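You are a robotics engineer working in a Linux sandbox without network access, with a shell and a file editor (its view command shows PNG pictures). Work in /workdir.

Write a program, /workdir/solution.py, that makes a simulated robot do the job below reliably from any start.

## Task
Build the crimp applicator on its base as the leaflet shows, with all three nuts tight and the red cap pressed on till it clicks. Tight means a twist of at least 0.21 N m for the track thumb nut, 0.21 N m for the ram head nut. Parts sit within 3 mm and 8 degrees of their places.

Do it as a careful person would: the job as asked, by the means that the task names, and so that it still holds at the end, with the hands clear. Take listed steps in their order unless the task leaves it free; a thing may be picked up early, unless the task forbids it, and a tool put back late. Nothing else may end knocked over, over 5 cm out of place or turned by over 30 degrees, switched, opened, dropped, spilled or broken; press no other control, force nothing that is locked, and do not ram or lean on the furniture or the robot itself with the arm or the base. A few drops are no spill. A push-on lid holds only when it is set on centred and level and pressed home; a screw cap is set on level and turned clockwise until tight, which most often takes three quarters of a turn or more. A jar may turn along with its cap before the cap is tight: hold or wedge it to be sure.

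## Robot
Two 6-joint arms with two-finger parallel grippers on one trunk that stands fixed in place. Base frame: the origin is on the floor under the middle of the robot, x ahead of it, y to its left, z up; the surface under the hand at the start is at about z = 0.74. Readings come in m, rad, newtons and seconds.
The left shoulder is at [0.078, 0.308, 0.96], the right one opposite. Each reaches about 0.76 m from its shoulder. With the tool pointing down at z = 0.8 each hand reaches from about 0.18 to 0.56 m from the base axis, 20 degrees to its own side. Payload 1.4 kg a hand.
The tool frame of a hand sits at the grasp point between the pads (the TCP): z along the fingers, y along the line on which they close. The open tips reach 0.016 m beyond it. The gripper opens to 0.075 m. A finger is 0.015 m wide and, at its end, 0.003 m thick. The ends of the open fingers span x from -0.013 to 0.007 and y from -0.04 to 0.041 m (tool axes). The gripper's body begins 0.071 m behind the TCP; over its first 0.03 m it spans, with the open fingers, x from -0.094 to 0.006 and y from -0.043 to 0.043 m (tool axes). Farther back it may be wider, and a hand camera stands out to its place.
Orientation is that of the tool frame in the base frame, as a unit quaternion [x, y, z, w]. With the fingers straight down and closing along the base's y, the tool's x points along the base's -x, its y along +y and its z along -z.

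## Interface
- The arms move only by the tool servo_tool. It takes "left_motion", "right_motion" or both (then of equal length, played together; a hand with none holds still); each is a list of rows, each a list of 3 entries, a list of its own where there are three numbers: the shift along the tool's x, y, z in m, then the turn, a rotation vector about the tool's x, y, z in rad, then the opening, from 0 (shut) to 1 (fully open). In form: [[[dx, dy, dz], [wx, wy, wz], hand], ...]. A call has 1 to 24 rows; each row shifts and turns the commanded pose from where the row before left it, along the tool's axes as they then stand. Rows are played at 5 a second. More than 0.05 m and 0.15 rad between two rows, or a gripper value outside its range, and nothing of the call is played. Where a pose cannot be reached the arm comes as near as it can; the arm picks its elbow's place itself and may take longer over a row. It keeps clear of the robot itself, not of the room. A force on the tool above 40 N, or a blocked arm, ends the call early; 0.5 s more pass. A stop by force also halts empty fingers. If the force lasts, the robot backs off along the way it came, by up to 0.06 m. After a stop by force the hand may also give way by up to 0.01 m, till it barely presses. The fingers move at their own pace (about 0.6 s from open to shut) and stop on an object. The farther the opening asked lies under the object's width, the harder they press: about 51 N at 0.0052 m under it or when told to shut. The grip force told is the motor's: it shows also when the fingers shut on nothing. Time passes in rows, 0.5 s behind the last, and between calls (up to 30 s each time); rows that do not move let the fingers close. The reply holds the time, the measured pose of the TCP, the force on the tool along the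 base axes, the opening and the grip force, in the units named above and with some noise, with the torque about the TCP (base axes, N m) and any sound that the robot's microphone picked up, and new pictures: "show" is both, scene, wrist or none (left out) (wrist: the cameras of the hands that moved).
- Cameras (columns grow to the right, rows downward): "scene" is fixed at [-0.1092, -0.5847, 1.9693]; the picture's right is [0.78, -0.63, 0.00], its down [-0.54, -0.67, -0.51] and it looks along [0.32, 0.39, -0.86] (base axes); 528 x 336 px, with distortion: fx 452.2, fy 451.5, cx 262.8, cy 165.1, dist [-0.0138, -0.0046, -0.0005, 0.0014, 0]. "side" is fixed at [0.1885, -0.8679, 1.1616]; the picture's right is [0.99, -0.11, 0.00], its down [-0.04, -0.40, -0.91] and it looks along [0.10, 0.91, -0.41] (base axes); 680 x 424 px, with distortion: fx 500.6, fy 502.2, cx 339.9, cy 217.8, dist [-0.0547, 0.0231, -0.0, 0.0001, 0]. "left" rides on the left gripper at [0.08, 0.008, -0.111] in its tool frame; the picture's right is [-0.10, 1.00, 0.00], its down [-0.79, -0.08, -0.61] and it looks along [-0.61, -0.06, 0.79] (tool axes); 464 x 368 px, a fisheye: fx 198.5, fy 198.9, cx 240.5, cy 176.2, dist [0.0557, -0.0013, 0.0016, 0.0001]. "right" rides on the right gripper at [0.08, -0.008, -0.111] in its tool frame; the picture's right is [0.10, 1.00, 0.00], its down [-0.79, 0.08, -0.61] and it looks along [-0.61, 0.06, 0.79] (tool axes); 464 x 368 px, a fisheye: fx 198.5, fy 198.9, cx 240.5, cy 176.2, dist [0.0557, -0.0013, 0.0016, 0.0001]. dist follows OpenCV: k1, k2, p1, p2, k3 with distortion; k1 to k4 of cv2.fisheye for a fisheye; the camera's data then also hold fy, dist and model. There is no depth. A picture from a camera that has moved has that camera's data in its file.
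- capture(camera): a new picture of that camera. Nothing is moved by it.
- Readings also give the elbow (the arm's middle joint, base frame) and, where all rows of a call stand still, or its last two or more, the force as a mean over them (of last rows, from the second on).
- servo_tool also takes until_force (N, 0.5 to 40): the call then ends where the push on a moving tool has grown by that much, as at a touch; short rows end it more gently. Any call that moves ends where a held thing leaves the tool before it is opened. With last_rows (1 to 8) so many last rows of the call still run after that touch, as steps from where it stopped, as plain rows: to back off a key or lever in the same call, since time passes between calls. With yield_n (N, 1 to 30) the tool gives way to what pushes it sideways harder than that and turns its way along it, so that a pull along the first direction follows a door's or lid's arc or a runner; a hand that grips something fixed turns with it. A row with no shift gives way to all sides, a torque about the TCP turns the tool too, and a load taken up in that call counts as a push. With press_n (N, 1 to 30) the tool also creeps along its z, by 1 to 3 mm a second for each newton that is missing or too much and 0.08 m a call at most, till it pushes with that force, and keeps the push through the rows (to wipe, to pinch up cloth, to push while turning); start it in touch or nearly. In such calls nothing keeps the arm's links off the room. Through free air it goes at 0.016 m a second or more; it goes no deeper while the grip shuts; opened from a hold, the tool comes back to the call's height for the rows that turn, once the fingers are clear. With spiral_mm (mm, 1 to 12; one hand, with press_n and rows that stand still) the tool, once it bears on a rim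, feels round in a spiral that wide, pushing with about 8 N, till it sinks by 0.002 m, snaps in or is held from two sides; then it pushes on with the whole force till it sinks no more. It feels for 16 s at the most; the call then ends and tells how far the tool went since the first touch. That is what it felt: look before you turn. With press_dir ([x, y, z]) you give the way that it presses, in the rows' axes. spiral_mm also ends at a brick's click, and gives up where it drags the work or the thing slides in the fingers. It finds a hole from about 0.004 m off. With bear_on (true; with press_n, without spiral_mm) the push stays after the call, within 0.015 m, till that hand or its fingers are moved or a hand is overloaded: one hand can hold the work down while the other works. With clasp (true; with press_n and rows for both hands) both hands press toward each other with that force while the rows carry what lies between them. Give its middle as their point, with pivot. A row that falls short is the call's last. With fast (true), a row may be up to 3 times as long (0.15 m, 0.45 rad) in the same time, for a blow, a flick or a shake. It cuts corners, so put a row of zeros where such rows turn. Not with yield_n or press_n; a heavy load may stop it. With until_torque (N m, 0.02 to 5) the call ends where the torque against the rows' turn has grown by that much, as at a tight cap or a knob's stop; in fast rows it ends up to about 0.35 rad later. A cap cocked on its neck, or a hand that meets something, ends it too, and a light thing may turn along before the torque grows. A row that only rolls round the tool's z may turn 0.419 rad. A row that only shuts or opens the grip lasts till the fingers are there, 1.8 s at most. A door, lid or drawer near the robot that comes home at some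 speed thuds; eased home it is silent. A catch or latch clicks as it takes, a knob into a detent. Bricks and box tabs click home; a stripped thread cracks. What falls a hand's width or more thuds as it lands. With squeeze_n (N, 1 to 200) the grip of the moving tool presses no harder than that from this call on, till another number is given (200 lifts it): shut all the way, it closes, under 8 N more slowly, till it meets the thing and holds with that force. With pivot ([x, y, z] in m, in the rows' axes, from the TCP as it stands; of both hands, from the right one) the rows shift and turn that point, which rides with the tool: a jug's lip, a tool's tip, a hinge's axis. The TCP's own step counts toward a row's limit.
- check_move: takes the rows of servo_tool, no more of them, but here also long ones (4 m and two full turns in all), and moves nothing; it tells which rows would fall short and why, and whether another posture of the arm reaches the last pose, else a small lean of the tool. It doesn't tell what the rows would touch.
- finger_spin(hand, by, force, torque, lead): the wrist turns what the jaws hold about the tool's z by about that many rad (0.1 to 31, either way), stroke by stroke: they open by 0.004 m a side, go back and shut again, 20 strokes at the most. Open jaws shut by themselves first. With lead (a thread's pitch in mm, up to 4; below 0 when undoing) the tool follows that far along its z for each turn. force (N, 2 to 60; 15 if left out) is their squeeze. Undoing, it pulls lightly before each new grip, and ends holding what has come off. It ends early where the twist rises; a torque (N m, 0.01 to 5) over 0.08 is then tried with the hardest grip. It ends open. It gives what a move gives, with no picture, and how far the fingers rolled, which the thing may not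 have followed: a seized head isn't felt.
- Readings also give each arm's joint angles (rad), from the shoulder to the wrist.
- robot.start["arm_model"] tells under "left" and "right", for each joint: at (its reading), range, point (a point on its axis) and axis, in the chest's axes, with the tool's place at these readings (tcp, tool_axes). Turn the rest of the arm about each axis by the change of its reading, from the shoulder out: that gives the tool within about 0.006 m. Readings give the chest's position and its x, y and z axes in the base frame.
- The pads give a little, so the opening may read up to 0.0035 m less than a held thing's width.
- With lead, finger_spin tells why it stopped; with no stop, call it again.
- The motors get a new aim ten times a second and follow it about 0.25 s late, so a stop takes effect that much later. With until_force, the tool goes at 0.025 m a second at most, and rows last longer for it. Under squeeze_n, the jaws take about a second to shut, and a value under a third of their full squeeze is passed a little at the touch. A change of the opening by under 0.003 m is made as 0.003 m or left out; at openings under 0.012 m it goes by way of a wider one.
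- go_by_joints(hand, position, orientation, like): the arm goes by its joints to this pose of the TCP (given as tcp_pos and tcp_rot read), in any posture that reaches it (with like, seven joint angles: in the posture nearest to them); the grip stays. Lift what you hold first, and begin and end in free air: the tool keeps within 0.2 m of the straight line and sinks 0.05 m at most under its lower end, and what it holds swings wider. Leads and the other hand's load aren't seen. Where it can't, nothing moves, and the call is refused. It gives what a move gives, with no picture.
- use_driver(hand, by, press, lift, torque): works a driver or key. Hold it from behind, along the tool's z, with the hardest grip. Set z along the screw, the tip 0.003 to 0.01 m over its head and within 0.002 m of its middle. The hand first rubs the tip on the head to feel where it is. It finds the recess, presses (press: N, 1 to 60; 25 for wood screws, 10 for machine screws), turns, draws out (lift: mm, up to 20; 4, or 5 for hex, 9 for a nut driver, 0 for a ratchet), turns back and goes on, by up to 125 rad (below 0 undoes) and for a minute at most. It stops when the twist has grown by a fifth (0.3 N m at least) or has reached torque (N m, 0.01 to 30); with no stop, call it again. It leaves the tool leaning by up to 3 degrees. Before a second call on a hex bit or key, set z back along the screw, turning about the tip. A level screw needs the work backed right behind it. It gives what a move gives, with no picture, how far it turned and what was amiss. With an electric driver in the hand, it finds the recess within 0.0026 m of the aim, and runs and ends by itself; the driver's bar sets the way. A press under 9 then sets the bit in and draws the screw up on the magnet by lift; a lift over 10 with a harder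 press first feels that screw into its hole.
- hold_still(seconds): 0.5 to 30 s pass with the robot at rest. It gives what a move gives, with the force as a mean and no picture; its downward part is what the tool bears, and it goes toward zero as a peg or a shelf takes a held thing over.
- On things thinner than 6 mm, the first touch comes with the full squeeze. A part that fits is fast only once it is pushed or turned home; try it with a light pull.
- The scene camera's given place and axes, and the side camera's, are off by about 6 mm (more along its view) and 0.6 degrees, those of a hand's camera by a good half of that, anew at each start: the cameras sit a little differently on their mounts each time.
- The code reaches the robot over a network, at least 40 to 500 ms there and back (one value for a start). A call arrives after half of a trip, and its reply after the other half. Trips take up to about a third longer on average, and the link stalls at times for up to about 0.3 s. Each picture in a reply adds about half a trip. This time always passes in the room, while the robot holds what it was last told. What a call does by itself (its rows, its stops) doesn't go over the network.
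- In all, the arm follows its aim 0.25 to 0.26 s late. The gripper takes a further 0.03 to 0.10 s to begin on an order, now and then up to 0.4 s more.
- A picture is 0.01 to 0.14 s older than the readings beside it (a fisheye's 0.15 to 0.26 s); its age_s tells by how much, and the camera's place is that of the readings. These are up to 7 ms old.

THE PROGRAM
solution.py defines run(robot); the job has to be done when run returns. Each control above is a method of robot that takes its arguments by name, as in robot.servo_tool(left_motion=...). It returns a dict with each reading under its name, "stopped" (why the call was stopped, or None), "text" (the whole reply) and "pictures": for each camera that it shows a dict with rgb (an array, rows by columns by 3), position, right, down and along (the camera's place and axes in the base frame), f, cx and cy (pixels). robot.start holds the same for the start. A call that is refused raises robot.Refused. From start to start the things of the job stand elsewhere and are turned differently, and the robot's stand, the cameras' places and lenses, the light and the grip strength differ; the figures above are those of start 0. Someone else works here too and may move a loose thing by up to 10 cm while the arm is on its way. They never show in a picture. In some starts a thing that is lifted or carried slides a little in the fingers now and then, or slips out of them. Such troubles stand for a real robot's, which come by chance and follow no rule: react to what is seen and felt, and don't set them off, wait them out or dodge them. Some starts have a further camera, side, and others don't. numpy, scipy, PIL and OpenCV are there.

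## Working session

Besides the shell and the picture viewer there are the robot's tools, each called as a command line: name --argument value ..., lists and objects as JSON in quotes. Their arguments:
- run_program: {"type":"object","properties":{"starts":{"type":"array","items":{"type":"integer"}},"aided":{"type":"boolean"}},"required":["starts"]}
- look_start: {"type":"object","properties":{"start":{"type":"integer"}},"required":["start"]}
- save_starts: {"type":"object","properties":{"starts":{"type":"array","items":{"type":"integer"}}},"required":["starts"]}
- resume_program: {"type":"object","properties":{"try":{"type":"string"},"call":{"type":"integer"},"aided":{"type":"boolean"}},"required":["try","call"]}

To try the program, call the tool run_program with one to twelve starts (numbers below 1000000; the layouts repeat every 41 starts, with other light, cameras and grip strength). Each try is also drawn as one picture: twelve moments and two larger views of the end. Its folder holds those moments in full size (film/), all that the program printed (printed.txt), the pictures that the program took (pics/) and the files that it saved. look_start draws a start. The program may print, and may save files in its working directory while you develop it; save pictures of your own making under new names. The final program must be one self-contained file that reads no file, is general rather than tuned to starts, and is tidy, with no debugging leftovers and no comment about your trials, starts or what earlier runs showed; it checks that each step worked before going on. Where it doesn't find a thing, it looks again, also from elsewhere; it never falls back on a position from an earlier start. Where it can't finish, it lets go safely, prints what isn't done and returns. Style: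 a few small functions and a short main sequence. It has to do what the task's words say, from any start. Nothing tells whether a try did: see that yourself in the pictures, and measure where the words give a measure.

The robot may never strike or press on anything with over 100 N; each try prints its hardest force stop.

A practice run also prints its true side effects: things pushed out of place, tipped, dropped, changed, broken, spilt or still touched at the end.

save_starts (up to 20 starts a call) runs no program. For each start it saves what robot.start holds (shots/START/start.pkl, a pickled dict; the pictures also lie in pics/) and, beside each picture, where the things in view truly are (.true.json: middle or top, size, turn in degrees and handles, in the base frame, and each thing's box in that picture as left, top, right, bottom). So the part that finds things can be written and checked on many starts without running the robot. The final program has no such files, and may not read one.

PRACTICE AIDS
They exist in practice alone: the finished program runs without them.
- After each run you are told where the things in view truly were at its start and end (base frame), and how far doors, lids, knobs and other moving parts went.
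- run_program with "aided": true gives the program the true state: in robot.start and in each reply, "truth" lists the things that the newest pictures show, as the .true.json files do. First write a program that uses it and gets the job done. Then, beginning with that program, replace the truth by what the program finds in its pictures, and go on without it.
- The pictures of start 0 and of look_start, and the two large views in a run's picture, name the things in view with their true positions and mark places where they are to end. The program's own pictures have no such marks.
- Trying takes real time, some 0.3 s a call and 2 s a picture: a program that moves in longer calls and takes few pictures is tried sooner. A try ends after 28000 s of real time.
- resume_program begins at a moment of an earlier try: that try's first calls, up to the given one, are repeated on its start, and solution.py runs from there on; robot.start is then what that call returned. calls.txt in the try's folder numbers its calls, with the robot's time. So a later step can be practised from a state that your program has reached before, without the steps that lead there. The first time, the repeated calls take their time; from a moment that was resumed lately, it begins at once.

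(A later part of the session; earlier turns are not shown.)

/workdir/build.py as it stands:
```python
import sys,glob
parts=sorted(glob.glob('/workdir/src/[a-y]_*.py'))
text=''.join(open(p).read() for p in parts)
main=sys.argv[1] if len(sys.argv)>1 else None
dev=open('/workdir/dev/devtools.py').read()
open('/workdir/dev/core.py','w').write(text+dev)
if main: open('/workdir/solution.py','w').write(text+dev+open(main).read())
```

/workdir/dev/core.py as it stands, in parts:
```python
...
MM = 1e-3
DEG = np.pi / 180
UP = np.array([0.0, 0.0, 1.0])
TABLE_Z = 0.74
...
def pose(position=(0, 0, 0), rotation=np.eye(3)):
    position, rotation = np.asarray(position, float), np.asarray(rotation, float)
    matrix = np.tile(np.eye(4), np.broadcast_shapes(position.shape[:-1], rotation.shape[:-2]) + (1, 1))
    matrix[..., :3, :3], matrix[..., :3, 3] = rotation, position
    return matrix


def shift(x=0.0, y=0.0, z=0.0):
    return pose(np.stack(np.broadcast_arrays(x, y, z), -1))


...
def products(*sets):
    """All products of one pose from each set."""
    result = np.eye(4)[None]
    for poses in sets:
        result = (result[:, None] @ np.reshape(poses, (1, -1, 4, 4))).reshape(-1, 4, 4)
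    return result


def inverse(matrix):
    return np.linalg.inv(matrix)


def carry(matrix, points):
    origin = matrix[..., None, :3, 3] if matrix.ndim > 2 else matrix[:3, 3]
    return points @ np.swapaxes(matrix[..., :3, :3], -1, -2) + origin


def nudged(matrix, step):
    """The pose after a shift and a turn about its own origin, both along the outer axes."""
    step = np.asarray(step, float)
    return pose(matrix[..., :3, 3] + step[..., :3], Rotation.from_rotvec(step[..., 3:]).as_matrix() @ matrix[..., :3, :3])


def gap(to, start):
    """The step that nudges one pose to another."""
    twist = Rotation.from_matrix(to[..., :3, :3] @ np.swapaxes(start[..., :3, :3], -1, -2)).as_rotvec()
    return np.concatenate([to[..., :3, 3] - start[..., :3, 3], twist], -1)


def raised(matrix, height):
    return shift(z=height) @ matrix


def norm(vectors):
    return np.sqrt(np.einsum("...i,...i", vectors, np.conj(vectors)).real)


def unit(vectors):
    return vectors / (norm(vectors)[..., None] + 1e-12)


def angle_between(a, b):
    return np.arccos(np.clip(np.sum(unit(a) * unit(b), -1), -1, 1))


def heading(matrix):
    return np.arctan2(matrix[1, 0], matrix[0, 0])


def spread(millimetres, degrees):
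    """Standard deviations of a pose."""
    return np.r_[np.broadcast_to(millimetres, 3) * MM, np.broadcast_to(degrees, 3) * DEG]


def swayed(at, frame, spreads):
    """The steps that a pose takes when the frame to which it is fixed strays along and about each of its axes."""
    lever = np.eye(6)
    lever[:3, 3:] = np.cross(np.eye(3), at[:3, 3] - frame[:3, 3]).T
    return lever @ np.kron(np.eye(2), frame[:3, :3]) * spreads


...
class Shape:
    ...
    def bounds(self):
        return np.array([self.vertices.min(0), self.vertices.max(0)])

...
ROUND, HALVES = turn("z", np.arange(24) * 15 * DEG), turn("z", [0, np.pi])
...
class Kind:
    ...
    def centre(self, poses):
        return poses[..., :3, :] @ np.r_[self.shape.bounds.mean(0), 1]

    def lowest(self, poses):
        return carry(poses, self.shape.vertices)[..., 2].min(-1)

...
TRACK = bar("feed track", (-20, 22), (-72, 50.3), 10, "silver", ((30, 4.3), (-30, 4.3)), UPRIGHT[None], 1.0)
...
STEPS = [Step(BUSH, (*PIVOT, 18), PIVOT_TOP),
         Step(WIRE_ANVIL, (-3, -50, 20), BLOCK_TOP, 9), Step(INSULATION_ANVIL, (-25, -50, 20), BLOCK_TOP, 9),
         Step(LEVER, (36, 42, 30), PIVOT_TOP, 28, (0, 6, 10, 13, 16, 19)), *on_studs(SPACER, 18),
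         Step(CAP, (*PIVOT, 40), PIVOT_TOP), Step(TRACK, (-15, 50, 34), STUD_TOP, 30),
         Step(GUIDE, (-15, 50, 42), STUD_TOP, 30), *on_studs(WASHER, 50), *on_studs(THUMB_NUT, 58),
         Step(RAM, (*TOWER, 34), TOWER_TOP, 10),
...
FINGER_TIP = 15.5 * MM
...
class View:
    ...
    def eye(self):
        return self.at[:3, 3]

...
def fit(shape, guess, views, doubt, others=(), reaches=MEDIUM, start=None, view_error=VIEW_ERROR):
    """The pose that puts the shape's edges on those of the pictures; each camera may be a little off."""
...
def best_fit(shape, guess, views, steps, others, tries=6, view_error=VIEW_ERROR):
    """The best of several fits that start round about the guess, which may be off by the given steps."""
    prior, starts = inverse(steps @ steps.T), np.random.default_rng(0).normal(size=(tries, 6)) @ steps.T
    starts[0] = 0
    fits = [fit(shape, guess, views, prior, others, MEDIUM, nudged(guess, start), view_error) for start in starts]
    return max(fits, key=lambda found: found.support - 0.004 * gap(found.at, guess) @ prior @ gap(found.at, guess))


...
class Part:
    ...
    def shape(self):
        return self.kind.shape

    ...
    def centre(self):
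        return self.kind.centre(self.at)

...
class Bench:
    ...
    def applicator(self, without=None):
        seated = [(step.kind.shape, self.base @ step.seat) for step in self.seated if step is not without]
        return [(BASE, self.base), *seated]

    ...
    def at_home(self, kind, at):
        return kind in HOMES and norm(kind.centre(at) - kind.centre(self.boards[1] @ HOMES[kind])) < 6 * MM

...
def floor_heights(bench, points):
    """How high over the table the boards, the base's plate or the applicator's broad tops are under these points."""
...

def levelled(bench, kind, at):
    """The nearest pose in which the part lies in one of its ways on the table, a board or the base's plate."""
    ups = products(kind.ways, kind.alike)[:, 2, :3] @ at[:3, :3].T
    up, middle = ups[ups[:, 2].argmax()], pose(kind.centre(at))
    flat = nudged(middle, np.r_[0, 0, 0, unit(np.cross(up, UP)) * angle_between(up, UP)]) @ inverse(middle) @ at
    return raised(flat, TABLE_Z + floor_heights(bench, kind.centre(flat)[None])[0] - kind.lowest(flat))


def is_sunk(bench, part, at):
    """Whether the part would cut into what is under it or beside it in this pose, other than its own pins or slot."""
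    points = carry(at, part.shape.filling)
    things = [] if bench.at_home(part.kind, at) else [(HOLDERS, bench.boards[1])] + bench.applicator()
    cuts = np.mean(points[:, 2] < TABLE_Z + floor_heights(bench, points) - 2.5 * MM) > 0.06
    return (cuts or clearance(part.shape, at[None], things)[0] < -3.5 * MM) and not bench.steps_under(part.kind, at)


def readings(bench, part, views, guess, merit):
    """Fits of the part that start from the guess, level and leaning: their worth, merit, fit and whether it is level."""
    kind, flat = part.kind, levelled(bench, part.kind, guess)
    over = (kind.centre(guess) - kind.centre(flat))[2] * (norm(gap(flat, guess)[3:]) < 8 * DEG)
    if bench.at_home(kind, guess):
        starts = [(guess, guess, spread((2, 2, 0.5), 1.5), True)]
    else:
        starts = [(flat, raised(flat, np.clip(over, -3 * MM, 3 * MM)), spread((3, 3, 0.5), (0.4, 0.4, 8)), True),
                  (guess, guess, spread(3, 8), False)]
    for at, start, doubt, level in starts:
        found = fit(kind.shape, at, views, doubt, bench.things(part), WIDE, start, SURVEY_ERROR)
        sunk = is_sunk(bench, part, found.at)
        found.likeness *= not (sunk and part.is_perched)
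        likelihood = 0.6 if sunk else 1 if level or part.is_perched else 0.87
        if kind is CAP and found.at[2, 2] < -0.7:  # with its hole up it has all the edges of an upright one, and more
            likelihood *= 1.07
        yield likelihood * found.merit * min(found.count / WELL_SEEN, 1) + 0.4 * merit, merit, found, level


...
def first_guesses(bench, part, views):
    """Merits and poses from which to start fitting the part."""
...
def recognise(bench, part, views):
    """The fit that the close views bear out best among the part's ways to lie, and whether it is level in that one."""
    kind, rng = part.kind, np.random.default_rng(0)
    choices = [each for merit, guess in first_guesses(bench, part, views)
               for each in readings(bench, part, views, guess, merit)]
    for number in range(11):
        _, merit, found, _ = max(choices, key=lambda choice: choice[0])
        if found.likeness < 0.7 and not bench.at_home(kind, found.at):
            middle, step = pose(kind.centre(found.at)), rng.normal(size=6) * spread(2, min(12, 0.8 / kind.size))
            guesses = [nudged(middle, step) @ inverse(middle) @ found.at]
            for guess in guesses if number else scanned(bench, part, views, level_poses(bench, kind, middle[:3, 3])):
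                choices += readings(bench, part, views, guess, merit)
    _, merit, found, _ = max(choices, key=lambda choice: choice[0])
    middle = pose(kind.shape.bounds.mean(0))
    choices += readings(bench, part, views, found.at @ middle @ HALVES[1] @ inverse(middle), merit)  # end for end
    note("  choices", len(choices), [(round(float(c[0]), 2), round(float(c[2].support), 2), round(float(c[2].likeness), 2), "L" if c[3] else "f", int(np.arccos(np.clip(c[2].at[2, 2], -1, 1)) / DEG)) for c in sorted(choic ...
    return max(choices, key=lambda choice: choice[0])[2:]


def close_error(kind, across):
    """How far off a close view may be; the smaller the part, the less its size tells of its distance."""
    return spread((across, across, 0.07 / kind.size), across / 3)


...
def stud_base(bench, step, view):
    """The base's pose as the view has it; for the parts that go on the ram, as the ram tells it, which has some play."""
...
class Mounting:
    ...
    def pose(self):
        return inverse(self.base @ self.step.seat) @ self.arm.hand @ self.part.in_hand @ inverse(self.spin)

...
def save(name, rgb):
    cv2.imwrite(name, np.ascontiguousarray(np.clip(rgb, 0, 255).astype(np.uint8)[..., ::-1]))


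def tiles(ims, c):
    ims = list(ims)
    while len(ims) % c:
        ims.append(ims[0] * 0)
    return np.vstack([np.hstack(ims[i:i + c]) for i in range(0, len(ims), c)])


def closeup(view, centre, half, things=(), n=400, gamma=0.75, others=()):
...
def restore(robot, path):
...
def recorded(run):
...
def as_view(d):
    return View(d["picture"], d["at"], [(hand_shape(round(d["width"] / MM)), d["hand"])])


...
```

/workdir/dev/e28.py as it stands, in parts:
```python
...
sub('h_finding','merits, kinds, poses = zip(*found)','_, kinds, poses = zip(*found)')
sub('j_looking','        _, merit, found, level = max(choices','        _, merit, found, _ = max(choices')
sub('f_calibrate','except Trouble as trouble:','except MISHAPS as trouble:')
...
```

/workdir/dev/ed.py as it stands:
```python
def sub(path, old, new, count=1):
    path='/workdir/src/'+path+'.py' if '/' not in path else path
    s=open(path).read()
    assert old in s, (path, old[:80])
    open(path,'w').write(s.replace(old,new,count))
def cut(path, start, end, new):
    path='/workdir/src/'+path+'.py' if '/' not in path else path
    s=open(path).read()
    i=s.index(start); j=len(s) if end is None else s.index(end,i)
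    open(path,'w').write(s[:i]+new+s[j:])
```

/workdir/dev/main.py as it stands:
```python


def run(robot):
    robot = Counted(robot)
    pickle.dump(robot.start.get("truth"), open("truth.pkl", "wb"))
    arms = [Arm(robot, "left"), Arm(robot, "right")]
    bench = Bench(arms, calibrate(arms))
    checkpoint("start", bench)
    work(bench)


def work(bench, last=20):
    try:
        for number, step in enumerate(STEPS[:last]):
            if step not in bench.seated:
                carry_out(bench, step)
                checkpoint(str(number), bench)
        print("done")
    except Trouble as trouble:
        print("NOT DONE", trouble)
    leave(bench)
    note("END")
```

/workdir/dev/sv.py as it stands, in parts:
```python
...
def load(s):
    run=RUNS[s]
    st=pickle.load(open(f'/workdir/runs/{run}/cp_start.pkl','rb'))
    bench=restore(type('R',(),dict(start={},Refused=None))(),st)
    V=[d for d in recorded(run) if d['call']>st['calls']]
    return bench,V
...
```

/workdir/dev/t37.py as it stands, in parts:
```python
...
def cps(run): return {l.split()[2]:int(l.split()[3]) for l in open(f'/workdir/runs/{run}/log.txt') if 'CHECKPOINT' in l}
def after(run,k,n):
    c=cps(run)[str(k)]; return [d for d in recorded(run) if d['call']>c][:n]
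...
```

View /workdir/v/a.png

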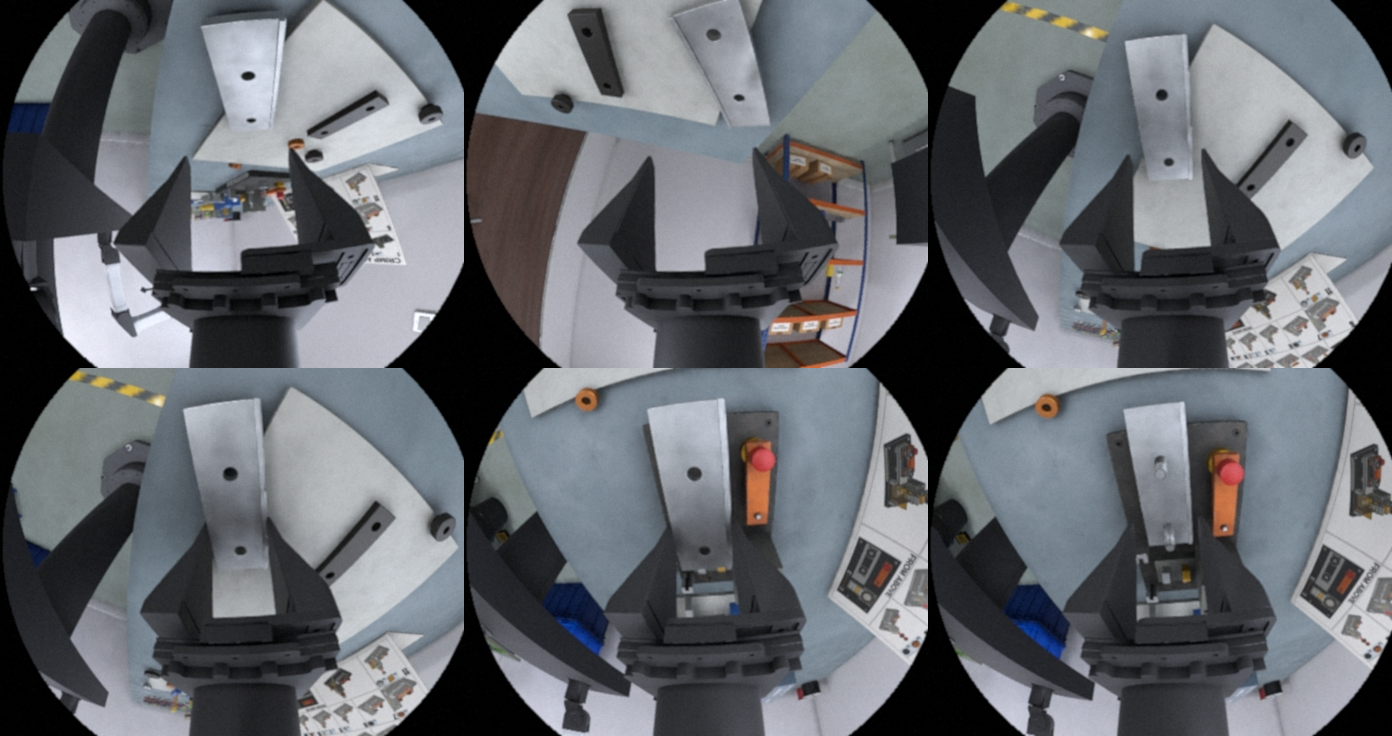

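```bash
cd /workdir/dev && cat > t81.py <<'EOF'
from t37 import *
run='061_start218'
b=restore(Rb,f'/workdir/runs/{run}/cp_6.pkl'); ds=after(run,6,2); views=[as_view(d) for d in ds]
part=next(p for p in b.loose if p.kind is TRACK)
print('survey',part.centre,heading(part.at)/DEG,part.merit)
for merit,g in first_guesses(b,part,views):
    print('guess %.2f'%merit,TRACK.centre(g)*1000,round(heading(g)/DEG),[(round(w,2),round(f.support,2),round(f.likeness,2),f.count,(TRACK.centre(f.at)*1000).round()) for w,m,f,l in readings(b,part,views,g,merit)])
f,l=recognise(b,part,views)
ims=[]
mid=pose(TRACK.shape.bounds.mean(0))
for g in (f.at,f.at@HALVES[1],f.at@mid@HALVES[1]@inverse(mid),f.at@HALVES[1]@mid@HALVES[1]@inverse(mid)):
    w,m,h,l=max(readings(b,part,views,g,0.8),key=lambda c:c[0])
    print(round(w,2),round(h.support,2),round(h.likeness,2),h.count,(TRACK.centre(h.at)*1000).round(),round(heading(h.at)/DEG))
    ims+=[closeup(v,part.centre,0.11,[(TRACK.shape,h.at)],380) for v in views]
save('/workdir/v/a.png',tiles(ims,4))
EOF
OMP_NUM_THREADS=1 python t81.py
```

```text
survey [0.3  0.45 0.75] -148.98934524228838 0.9870603
guess 0.76 [295.97 452.74 753.29] -149 [(np.float64(0.9), np.float64(0.38), np.float64(0.62), 221, array([297., 454., 746.])), (np.float64(0.99), np.float64(0.38), np.float64(0.77), 231, array([298., 452., 749.]))]
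guess 0.74 [304.29 440.49 756.42] 33 [(np.float64(0.9), np.float64(0.19), np.float64(0.41), 217, array([305., 440., 753.])), (np.float64(0.99), np.float64(0.3), np.float64(0.5), 212, array([306., 436., 754.]))]
guess 0.79 [299.24 450.96 752.99] -149 [(np.float64(1.01), np.float64(0.39), np.float64(0.77), 229, array([299., 451., 746.])), (np.float64(0.99), np.float64(0.37), np.float64(0.75), 231, array([299., 452., 749.]))]
   1   choices 8 [(1.01, 0.39, 0.77, 'L', 0), (0.99, 0.38, 0.77, 'f', 2), (0.99, 0.37, 0.75, 'f', 4), (0.99, 0.3, 0.5, 'f', 11)]
0.92 0.38 0.62 219 [297. 454. 749.] -149
1.22 0.3 0.61 204 [311. 432. 753.] 31
0.81 0.26 0.56 216 [297. 454. 748.] 31
0.98 0.25 0.41 195 [310. 434. 752.] -149
```

View /workdir/v/a.png

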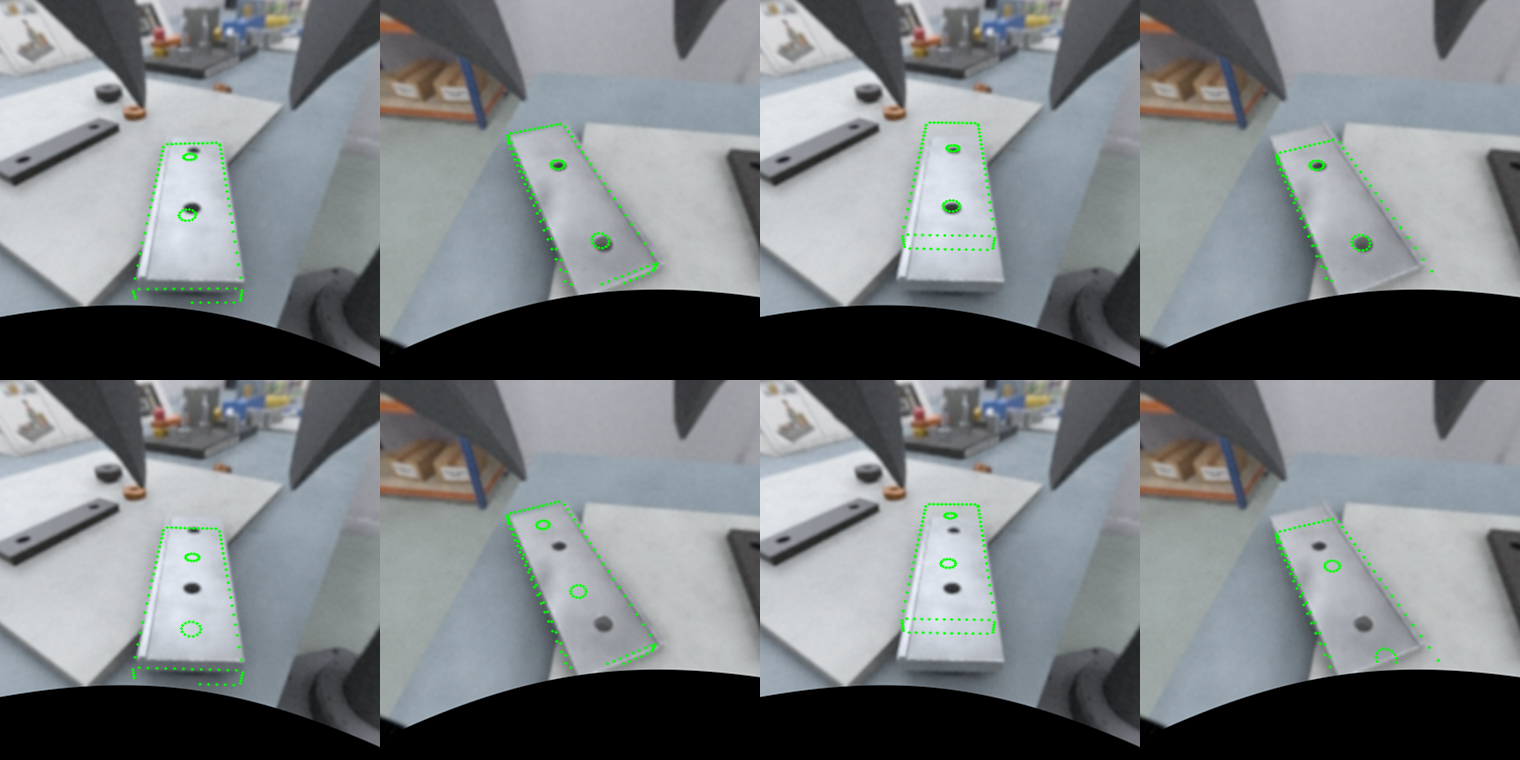

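```bash
cd /workdir/dev && cat > t82.py <<'EOF'
from t37 import *
import json,glob
for t in json.load(open(glob.glob('/workdir/shots/37/*scene*.true.json')[0] if glob.glob('/workdir/shots/37/*scene*.true.json') else glob.glob('/workdir/shots/37/pics/*scene*.true.json')[0])):
    if 'track' in t['name'] and 'feed' in t['name']: print(t)
ims=[]
for run in ('061_start218','061_start213','061_start214'):
    b=restore(Rb,f'/workdir/runs/{run}/cp_6.pkl'); ds=after(run,6,2); views=[as_view(d) for d in ds]
    part=next(p for p in b.loose if p.kind is TRACK)
    for v in views:
        ends=carry(part.at,np.array([(10,-66,8),(10,44,8)])*MM)
        e=ends[norm(ends-v.eye).argmin()]
        ims.append(closeup(v,e,0.035,[],400,1.3))
save('/workdir/v/a.png',tiles(ims,3))
EOF
OMP_NUM_THREADS=1 python t82.py; sed -n '/^def check_seat/,$p' ../src/m_mounting.py; sed -n '/^def fit_held/,/^def /p' ../src/l_handling.py
```

```text
def check_seat(bench, arm, step, felt_home, rise=0.0):
    """Makes sure by the camera that the part sits in its place; if it does not, it counts as loose again."""
    centre, views, fits = step.kind.centre(bench.base @ step.seat), [], []
    for number in range(4):
        views.append(look_at(arm, bench, centre, [view.eye for view in views], step) if number else arm.look())
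        with contextlib.suppress(Surprise):
            row = seat_fits(bench, step, views[-1], rise)
            if row[0].count > 15:
                fits.append(row)
                low, *highs = np.mean([[each.support * (each.count > 15) for each in row] for row in fits], 0)
                if low > (max(0.25, max(highs) - 0.08) if felt_home else max(0.3, *highs)) and row[0].likeness > 0.35:
                    return
    if not fits:
        raise Surprise("the base is not where it was")
    caught = max(highs) > max(low + (0.15 if felt_home else 0.05), 0.28)
    if caught or max(row[0].likeness for row in fits) < (0.25 if felt_home else 0.4):
        bench.seated.remove(step)
        at = fits[-1][1 + np.argmax(highs)].at
        bench.loose.append(Part(step.kind, at, 0.3, level=False, fell=at))
        raise (Trouble if caught else Surprise)(f"the {step.kind.name} is not in its seat")
def fit_held(arm, view, others, swing=1.0):
    """Measures where the held part is in the hand; it may have slid or swung between the pads."""
    part, pads, error = arm.load, arm.hand @ shift(z=FINGER_TIP - 4 * MM), close_error(arm.load.kind, 0.15)
    swing = max(swing, 1 if part.kind.size < 0.065 else 3)

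    def fit_near(in_hand, millimetres, degrees, tries):
        at = arm.hand @ in_hand
        return best_fit(part.shape, at, [view], swayed(at, pads, spread(millimetres, degrees)), others, tries, error)

    found = fit_near(part.as_taken, (1.5, 0.4, 0.7), (0.7, swing, 0.7), 3)
    if np.abs(gap(part.in_hand, part.as_taken) / spread(1, 2)).max() > 1:
        last = fit_near(part.in_hand, (1.5, 0.4, 0.7), (0.7, swing, 0.7), 3)
        found = last if last.merit > 1.05 * found.merit else found
    if found.support < 0.42 or part.tries > 1:
        search = ((7, 0.5, 7), (1, 5, 1.5), 40) if part.tries > 1 else ((4, 0.5, 3), (1, 7, 1.5), 16)
        slid = fit_near(part.in_hand, *search)
        note("  slid?", "%.2f/%.2f %.2f/%.2f" % (found.support, found.likeness, slid.support, slid.likeness), mmdeg(gap(inverse(arm.hand) @ slid.at, part.in_hand)))
        found = slid if slid.merit > max(1.2 * found.merit + 0.05, 0.9) else found
    note("  held", round(found.support, 2), "like %.2f" % found.likeness, found.count, mmdeg(gap(inverse(arm.hand) @ found.at, part.in_hand)))
    if found.merit > 0.65 and found.count > 15:
        part.in_hand = inverse(arm.hand) @ found.at


def stand_off(bench, arm, hand, width):Traceback (most recent call last):
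  File "/workdir/dev/t82.py", line 4, in <module>
    if 'track' in t['name'] and 'feed' in t['name']: print(t)
                  ~^^^^^^^^
TypeError: string indices must be integers, not 'str'
```

View /workdir/v/a.png

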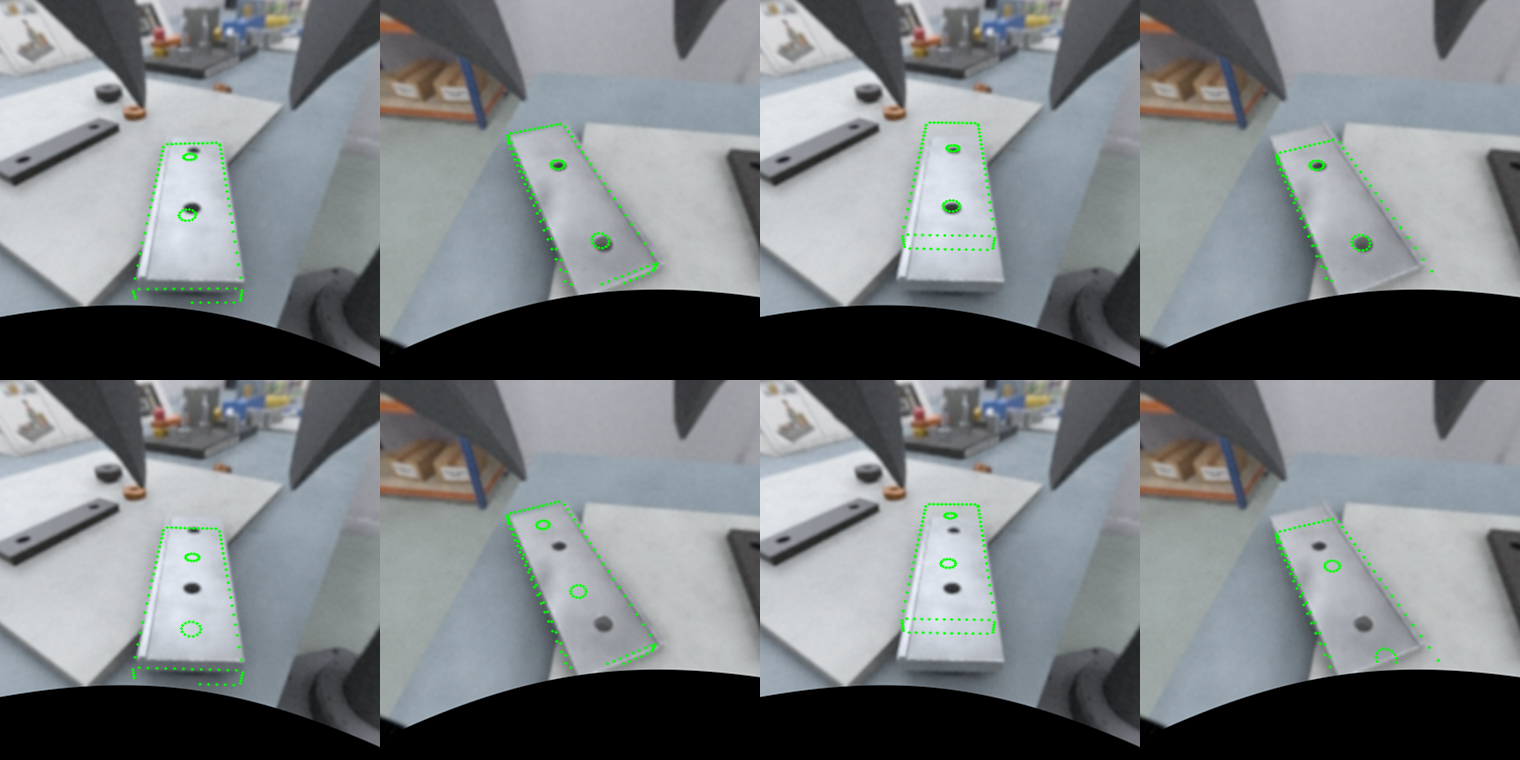

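```bash
cd /workdir/dev && sed -i '3,4d' t82.py && sed -i '2a print([t for t in pickle.load(open("/workdir/runs/058_start150/truth.pkl","rb")) if t["name"]=="feed track"])' t82.py && OMP_NUM_THREADS=1 python t82.py; sed -n '/^def seat_fits/,/^def check_seat/p' ../src/m_mounting.py
```

```text
[{'name': 'feed track', 'centre': [0.29, 0.305, 0.753], 'size': [0.122, 0.042, 0.01], 'yaw': -90.0, 'tilt': 0, 'foot_top_z': [0.748, 0.758]}]
def seat_fits(bench, step, view, rise):
    """The part's fits in the view: so far over its seat, and at steps higher up on its pins or in its slot."""
    base = stud_base(bench, step, view)
    seat, doubt = raised(base @ step.seat, rise), spread((0.4, 0.4, 0.8), 1.5)
    others = [(shape, base @ inverse(bench.base) @ at) for shape, at in bench.applicator(step)]
    fits = [fit(step.kind.shape, raised(seat, height * MM), [view], doubt, others, (3, 2, 2, 1.5, 1.5))
            for height in (0, *np.arange(5, step.entry - step.place[2] + 4, 2.5))]
    note("  seat", fits[0].count, mmdeg(gap(fits[0].at, seat)), "like %.2f" % fits[0].likeness, np.array([each.support for each in fits]))
    show(view, step.kind.shape, fits[0].at)
    return fits


def check_seat(bench, arm, step, felt_home, rise=0.0):
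```

View /workdir/v/a.png

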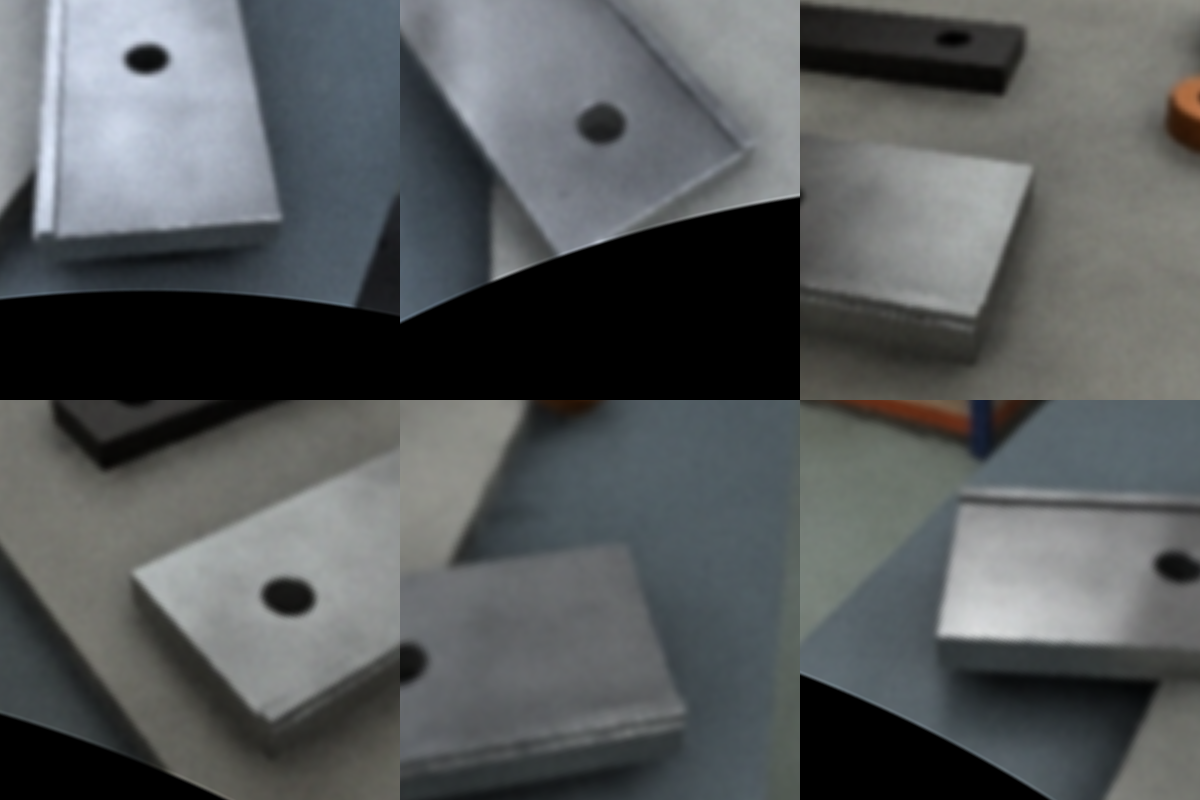

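```bash
cd /workdir && grep -n "levelled(" src/*.py && sed -n '/^def stud_base/,/^def seat_fits/p' src/m_mounting.py | head -30 && cd dev && cat > e30.py <<'EOF'
from ed import *
cut('j_looking', 'def levelled(bench, kind, at):', 'def is_sunk(', '''def levelled(bench, kind, at):
    """The nearest poses in which the part lies in one of its ways: on what is under its middle, or across an edge."""
    ups = products(kind.ways, kind.alike)[:, 2, :3] @ at[:3, :3].T
    up, middle = ups[ups[:, 2].argmax()], pose(kind.centre(at))
    flat = nudged(middle, np.r_[0, 0, 0, unit(np.cross(up, UP)) * angle_between(up, UP)]) @ inverse(middle) @ at
    under = floor_heights(bench, np.vstack([kind.centre(flat), carry(flat, kind.shape.filling)]))
    return [raised(flat, TABLE_Z + height - kind.lowest(flat)) for height in {under[0], np.sort(under)[-len(under) // 4]}]


''')
sub('j_looking', '''    kind, flat = part.kind, levelled(bench, part.kind, guess)
    over = (kind.centre(guess) - kind.centre(flat))[2] * (norm(gap(flat, guess)[3:]) < 8 * DEG)
    if bench.at_home(kind, guess):
        starts = [(guess, guess, spread((2, 2, 0.5), 1.5), True)]
    else:
        starts = [(flat, raised(flat, np.clip(over, -3 * MM, 3 * MM)), spread((3, 3, 0.5), (0.4, 0.4, 8)), True),
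                  (guess, guess, spread(3, 8), False)]
''', '''    kind, starts = part.kind, []
    for flat in levelled(bench, kind, guess):
        over = (kind.centre(guess) - kind.centre(flat))[2] * (norm(gap(flat, guess)[3:]) < 8 * DEG)
        starts.append((flat, raised(flat, np.clip(over, -3 * MM, 3 * MM)), spread((3, 3, 0.5), (0.4, 0.4, 8)), True))
    starts.append((guess, guess, spread(3, 8), False))
    if bench.at_home(kind, guess):
        starts = [(guess, guess, spread((2, 2, 0.5), 1.5), True)]
''')
EOF
cat ed.py; cp core.py core_old.py
```

```text
src/i_planning.py:182:    middle, twist, options = pose(part.centre), gap(levelled(bench, part.kind, part.at), part.at)[3:], []
src/j_looking.py:113:def levelled(bench, kind, at):
src/j_looking.py:131:    kind, flat = part.kind, levelled(bench, part.kind, guess)
src/k_dragging.py:13:        at, passed = levelled(bench, kind, pose(way) @ part.at), pose(np.linspace(0.3, 1, 4)[:, None] * way) @ start
src/k_dragging.py:73:            part.at = levelled(bench, part.kind, pose(way) @ part.at)
def stud_base(bench, step, view):
    """The base's pose as the view has it; for the parts that go on the ram, as the ram tells it, which has some play."""
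    base = bench.see_base(view)
    if step.entry < RAM_TOP:
        return base
    others = [(shape, base @ inverse(bench.base) @ at) for shape, at in bench.applicator(RAM_STEP)]
    base = base @ RAM_SAG
    found = fit(RAM.shape, base @ RAM_STEP.seat, [view], spread((0.4, 0.4, 0.3), (0.5, 0.5, 1.3)), others)
    note("  ram", round(found.support, 2), found.count, mmdeg(gap(found.at, base @ RAM_STEP.seat)))
    return found.at @ inverse(RAM_STEP.seat) if found.support > 0.3 else base


class Mounting:
    """A held part on its way into its place. Heights are those of its underside over the table, in mm."""

    def __init__(self, bench, arm, step, spin):
        self.bench, self.arm, self.step, self.spin, self.part = bench, arm, step, spin, arm.load
        self.base, self.belief, self.landings = bench.base, np.ones(700), []

    def hand_for(self, height, offset=(0, 0, 0)):
        over = shift(offset[0], offset[1], (height - self.step.place[2]) * MM) @ self.step.seat @ turn("z", offset[2])
        return self.base @ over @ self.spin @ inverse(self.part.in_hand)

    @property
    def pose(self):
        return inverse(self.base @ self.step.seat) @ self.arm.hand @ self.part.in_hand @ inverse(self.spin)

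    @property
    def height(self):
        return self.pose[2, 3] / MM + self.step.place[2]
def sub(path, old, new, count=1):
    path='/workdir/src/'+path+'.py' if '/' not in path else path
    s=open(path).read()
    assert old in s, (path, old[:80])
    open(path,'w').write(s.replace(old,new,count))
def cut(path, start, end, new):
    path='/workdir/src/'+path+'.py' if '/' not in path else path
    s=open(path).read()
    i=s.index(start); j=len(s) if end is None else s.index(end,i)
    open(path,'w').write(s[:i]+new+s[j:])
```

```bash
cd /workdir/dev && cat > e30.py <<'EOF'
from ed import *
sub('j_looking', '''    over = (kind.centre(guess) - kind.centre(flat))[2] * (norm(gap(flat, guess)[3:]) < 8 * DEG)
    if bench.at_home(kind, guess):
        starts = [(guess, guess, spread((2, 2, 0.5), 1.5), True)]
    else:
        starts = [(flat, raised(flat, np.clip(over, -3 * MM, 3 * MM)), spread((3, 3, 0.5), (0.4, 0.4, 8)), True),
                  (guess, guess, spread(3, 8), False)]
''', '''    ledge = TABLE_Z + np.quantile(floor_heights(bench, carry(flat, kind.shape.filling)), 0.75) - kind.lowest(flat)
    starts = [(guess, guess, spread(3, 8), False)]
    for at in [flat, raised(flat, ledge)] if ledge > MM else [flat]:  # it may also jut out over a board's edge
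        over = (kind.centre(guess) - kind.centre(at))[2] * (norm(gap(at, guess)[3:]) < 8 * DEG)
        starts.append((at, raised(at, np.clip(over, -3 * MM, 3 * MM)), spread((3, 3, 0.5), (0.4, 0.4, 8)), True))
    if bench.at_home(kind, guess):
        starts = [(guess, guess, spread((2, 2, 0.5), 1.5), True)]
''')
sub('j_looking', '''    middle = pose(kind.shape.bounds.mean(0))
    choices += readings(bench, part, views, found.at @ middle @ HALVES[1] @ inverse(middle), merit)  # end for end
''', '''    for middle in (pose(kind.shape.bounds.mean(0)), np.eye(4)):  # end for end, with the same outline or the same holes
        choices += readings(bench, part, views, found.at @ middle @ HALVES[1] @ inverse(middle), merit)
''')
EOF
python e30.py && cd .. && python build.py dev/main.py && cd dev && cat > t83.py <<'EOF'
"""Lever and track: how well the seated and the held part tell themselves from their end-for-end readings."""
from t37 import *
import glob
core.note=lambda *a,**k:None
core.show=lambda *a,**k:None
k=int(sys.argv[1]); step=STEPS[k]
for path in sorted(glob.glob('/workdir/runs/0[56]*_start*/cp_%d.pkl'%k)):
    run=path.split('/')[3]
    try: c=cps(run); ds=[d for d in recorded(run) if c[str(k-1)]<d['call']<=c[str(k)]]
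    except Exception as e: continue
    b=restore(Rb,path); v=as_view(ds[-1])
    try: base=stud_base(b,step,v)
    except Surprise: print(run,'no base'); continue
    seat,doubt=base@step.seat,spread((0.4,0.4,0.8),1.5)
    others=[(s,base@inverse(b.base)@at) for s,at in b.applicator(step)]
    fs=[fit(step.kind.shape,seat@h,[v],doubt,others,(3,2,2,1.5,1.5)) for h in HALVES]
    out='%s seat %d/%d  %.2f %.2f -> %+.2f |'%(run,fs[0].count,fs[1].count,fs[0].merit,fs[1].merit,fs[0].merit-fs[1].merit)
    for d in [d for d in ds if d['load'] and d['load'][0]==step.kind.name][-2:]:
        v=as_view(d); pads=d['hand']@shift(z=FINGER_TIP-4*MM); fs=[]
        for h in HALVES:
            at=d['hand']@d['load'][1]@h
            fs.append(best_fit(step.kind.shape,at,[v],swayed(at,pads,spread((1.5,.4,.7),(.7,3,.7))),[],3,close_error(step.kind,0.15)))
        out+=' held %.2f %+.2f'%(fs[0].merit,fs[0].merit-fs[1].merit)
    print(out,flush=True)
EOF
(OMP_NUM_THREADS=1 python t83.py 7 > o7.txt 2>&1 & OMP_NUM_THREADS=1 python t83.py 3 > o3.txt 2>&1; wait); wc -l o7.txt o3.txt; sort -k7,7g o7.txt | head -12; echo; sort -k7,7g o3.txt | head -12
```

```text
  51 o7.txt
  54 o3.txt
 105 total
061_start218 seat 91/92  0.92 1.40 -> -0.48 | held 0.75 -0.41 held 0.75 -0.54
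061_start214 seat 71/66  0.83 0.64 -> +0.19 | held 0.67 +0.35 held 0.76 +0.46
055_start103 seat 92/97  1.13 0.79 -> +0.33 | held 1.03 +0.33 held 1.09 +0.51
058_start150 seat 92/81  1.32 0.96 -> +0.36 | held 1.27 +0.52 held 1.40 +0.52
058_start162 seat 93/79  1.27 0.91 -> +0.36 | held 1.18 +0.45 held 1.19 +0.29
050_start47 seat 94/92  1.21 0.82 -> +0.39 | held 1.25 +0.62 held 1.34 +0.43
055_start133 seat 80/68  1.36 0.96 -> +0.40 | held 1.35 +0.56 held 1.32 +0.58
051_start70 seat 92/80  1.46 1.05 -> +0.42 | held 1.21 +0.47 held 1.29 +0.28
051_start77 seat 94/91  1.25 0.83 -> +0.42 | held 1.17 +0.51 held 1.24 +0.36
051_start80 seat 92/81  1.30 0.87 -> +0.43 | held 1.17 +0.36 held 1.24 +0.38
058_start160 seat 91/92  1.27 0.84 -> +0.43 | held 1.22 +0.54 held 1.40 +0.62
058_start174 seat 95/80  1.18 0.75 -> +0.43 | held 1.14 +0.48 held 1.27 +0.60

055_start144 seat 65/60  1.46 1.38 -> +0.08 | held 1.49 +0.34 held 1.49 +0.26
050_start62 seat 79/78  1.34 1.25 -> +0.09 | held 1.37 +0.22 held 1.40 +0.24
050_start60 seat 74/66  1.40 1.29 -> +0.11 | held 1.38 +0.24 held 1.37 +0.26
050_start63 seat 91/90  1.18 1.08 -> +0.11 | held 1.20 +0.23 held 1.19 +0.15
055_start103 seat 49/46  1.51 1.40 -> +0.11 | held 0.96 +0.24 held 0.43 +0.11
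061_start216 seat 102/100  1.35 1.24 -> +0.11 | held 1.43 +0.23 held 1.44 +0.23
052_start104 seat 78/77  1.52 1.39 -> +0.13 | held 1.50 +0.26 held 1.49 +0.28
061_start210 seat 103/100  1.52 1.39 -> +0.13 | held 1.49 +0.22 held 1.51 +0.26
055_start102 seat 91/87  1.48 1.34 -> +0.14 | held 1.45 +0.11 held 1.31 +0.19
055_start133 seat 99/98  1.44 1.30 -> +0.14 | held 1.49 +0.33 held 1.47 +0.19
061_start214 seat 90/85  1.28 1.14 -> +0.14 | held 1.52 +0.28 held 1.45 +0.26
051_start65 seat 107/109  1.31 1.16 -> +0.15 | held 1.26 +0.20 held 1.27 +0.19
```

```bash
cd /workdir && sed -n '/^def stand_off/,$p' src/l_handling.py; sed -n '/^    def run/,/^def seat_fits/p' src/m_mounting.py; grep -n "fit_held" src/*.py; sed -n '/^class Part/,/^class Bench/p' src/g_bench.py
```

```text
def stand_off(bench, arm, hand, width):
    """Brings the hand to where it can go straight on to the pose, and returns the camera's view from there."""
    bench.call_on(arm)
    joints = arm.joints_for(hand @ shift(z=-STAND_OFF))
    joints = joints if arm.room(joints) > 0 else arm.exits(arm.reach(hand))[0]
    roomy = (wide for wide in (0.045, 0.032) if wide > width and arm.bulk(joints[None], bench.things(), wide)[0] > 7 * MM)
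    arm.travel(joints, bench.obstacles(arm), next(roomy, width))
    return arm.look()


def pinch(arm, goal, width, slack):
    """From the stand-off: goes to the pose and shuts the fingers on something of that width."""
    try:
        arm.glide(goal @ shift(z=-0.022), grip=(width + slack) / OPENING, rest=1)
        for number in range(3):
            droop = arm.droop
            arm.glide(goal, pace=3.5 * MM, rest=1 + (number == 0))
            miss = gap(inverse(goal) @ arm.hand, np.eye(4))
            note("   reach", mmdeg(miss), arm.force)
            if arm.force[2] > TOUCH and arm.hand[2, 3] > goal[2, 3] + MM:
                arm.droop = droop
                arm.glide(raised(goal, arm.hand[2, 3] - goal[2, 3] + 1.5 * MM), free=False, rest=1)
                note("   touched", mmdeg(gap(inverse(goal) @ arm.hand, np.eye(4))), arm.force)
                break
            if norm(miss[:3] * [1, 0.6, 1]) < 1.7 * MM:
                break
        arm.open_to(0, rest=1)
        note("  shut", mmdeg(gap(inverse(goal) @ arm.hand, np.eye(4))), "width %.1f of %.1f" % (arm.width / MM, width / MM))
        if not -3.5 * MM < arm.width - width < 2 * MM:
            raise Trouble("the fingers missed their hold")
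    except Trouble:
        withdraw(arm, max(width + slack, arm.width + 4 * MM))
        raise


def take(bench, part, move, attempt):
    arm, lift = move.arm, bench.lift(part)
    view = stand_off(bench, arm, part.at @ move.hold, move.width + move.slack)
    if len(view.visible(part.shape, part.at, bench.things(part))[0]) > WELL_SEEN / 4:
        found = seen_again(bench, part, view)
        if found.merit < max(0.65 - 0.04 * attempt, 0.4):
            bench.misses += [] if part.sure else [(part.kind, part.centre)]
            raise Trouble(f"the {part.kind.name} is not under the hand")
        part.at = found.at
    goal = part.at @ move.hold
    pinch(arm, goal, move.width, move.slack)
    slip = gap(inverse(arm.hand) @ goal, np.eye(4)) * [1, 0, 1, 0, 1, 0]
    part.in_hand = part.as_taken = nudged(np.eye(4), slip) @ inverse(move.hold)
    bench.loose.remove(part)
    arm.load, part.fell, part.tries = part, None, 0
    view = arm.look()
    fit_held(arm, view, bench.things(), 1 if part.level else 4)
    show(view, part.shape, arm.hand @ part.in_hand)
    start = arm.hand
    arm.glide(raised(start, lift + 6 * MM), pace=8 * MM, free=False, rest=1)
    note("  lifted", mmdeg(gap(arm.hand, start)), arm.force, "w %.1f" % (arm.width / MM))


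def withdraw(arm, width):
    """Opens the fingers to the width and draws them back."""
    for _ in range(3):
        if arm.width < min(width, OPENING) - 2.5 * MM:
            arm.open_to(width, rest=1)
    arm.load = None
    try:
        path = arm.straight(arm.hand, arm.hand @ shift(z=-STAND_OFF), 8 * MM)
    except Trouble:
        path = arm.between(arm.joints, arm.exits(arm.joints)[0], 8 * MM)
    arm.follow(path, width / OPENING, free=False, rest=0)


def let_go(arm, slack):
    """Eases off, opens the fingers by the slack and draws them back."""
    width = arm.width + 1 * MM + slack
    arm.send([arm.joints + arm.droop] * 2, [arm.grip, width / OPENING], rest=0)
    arm.read(arm.reply)
    withdraw(arm, width)


def set_down(bench, arm, at):
    part = arm.load
    part.at = at
    arm.travel(arm.joints_for(raised(at, bench.lift(part)) @ inverse(part.in_hand)), bench.obstacles(arm))
    view = arm.look()
    fit_held(arm, view, [])
    show(view, part.shape, arm.hand @ part.in_hand)
    goal = at @ inverse(part.in_hand)
    arm.glide(goal, pace=4 * MM, free=False, rest=0)
    arm.bear(arm.reach(goal), -2.0 * UP)
    note("  set down", mmdeg(gap(arm.hand, goal)), arm.force)
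    part.at = pose(gap(arm.hand, goal)[:3] * [1, 1, 0]) @ at
    bench.loose.append(part)
    let_go(arm, TAKING_SLACK)


def set_aside(bench, arm):
    """Puts the held part on a free spot, or else back where it was."""
    part = arm.load
    rests = part.kind.resting(np.zeros(3), np.array(part.kind.rests))
    poses = products(pose(free_spots(bench, part)), ROUND, rests, part.kind.alike[::2])
    best = handiest(bench, arm, poses, TAKING_SLACK, 30 * MM) if len(poses) else None
    set_down(bench, arm, part.at if best is None else poses[best])
    def run(self):
        """Puts the part in and lets go of it. Tells whether it was felt to reach its seat."""
        self.arm.heard = ""
        self.come_over()
        try:
            for attempt in range(3):
                if attempt:
                    self.go_up()
                    self.arm.glide(self.hand_for(self.step.entry + HOVER), pace=5 * MM)
                if self.go_in(attempt == 2):
                    break
            else:
                raise Trouble(f"the {self.part.kind.name} does not go in")
        except Trouble:
            self.go_up()
            raise
        felt_home = self.is_home
        self.bench.seated.append(self.step)
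        self.bench.turns = 0.0
        let_go(self.arm, LEAVING_SLACK)
        return felt_home


def seat_fits(bench, step, view, rise):
src/l_handling.py:9:def fit_held(arm, view, others, swing=1.0):
src/l_handling.py:83:    fit_held(arm, view, bench.things(), 1 if part.level else 4)
src/l_handling.py:116:    fit_held(arm, view, [])
src/m_mounting.py:51:        fit_held(arm, view, others)
src/p_job.py:51:            fit_held(arm, arm.look(), [], swing=5)
class Part:
    kind: Kind
    at: np.ndarray              # where it lies loose, or lay last
    merit: float = 0.0          # how well the pictures showed it there; 0 while its place is not known
    level: bool = True          # whether it lies in one of its ways, and does not lean on something
    rivals: tuple = ()          # merits and poses of the other ways in which a survey could read it there
    sure: bool = False          # whether the last close look left no doubt about it
    fell: np.ndarray = None     # where it came down on the applicator, if it did
    in_hand: np.ndarray = None  # where it is in the hand that holds it
    as_taken: np.ndarray = None  # where it was taken to be when the fingers shut
    tries: int = 0              # how often it has been tried in its place since then

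    @property
    def shape(self):
        return self.kind.shape

    @property
    def centre(self):
        return self.kind.centre(self.at)

    @property
    def is_perched(self):
        """Whether it is thought to be on the applicator, where it fell."""
        return self.fell is not None and norm((self.centre - self.kind.centre(self.fell))[:2]) < PERCH_RADIUS


class Bench:
```

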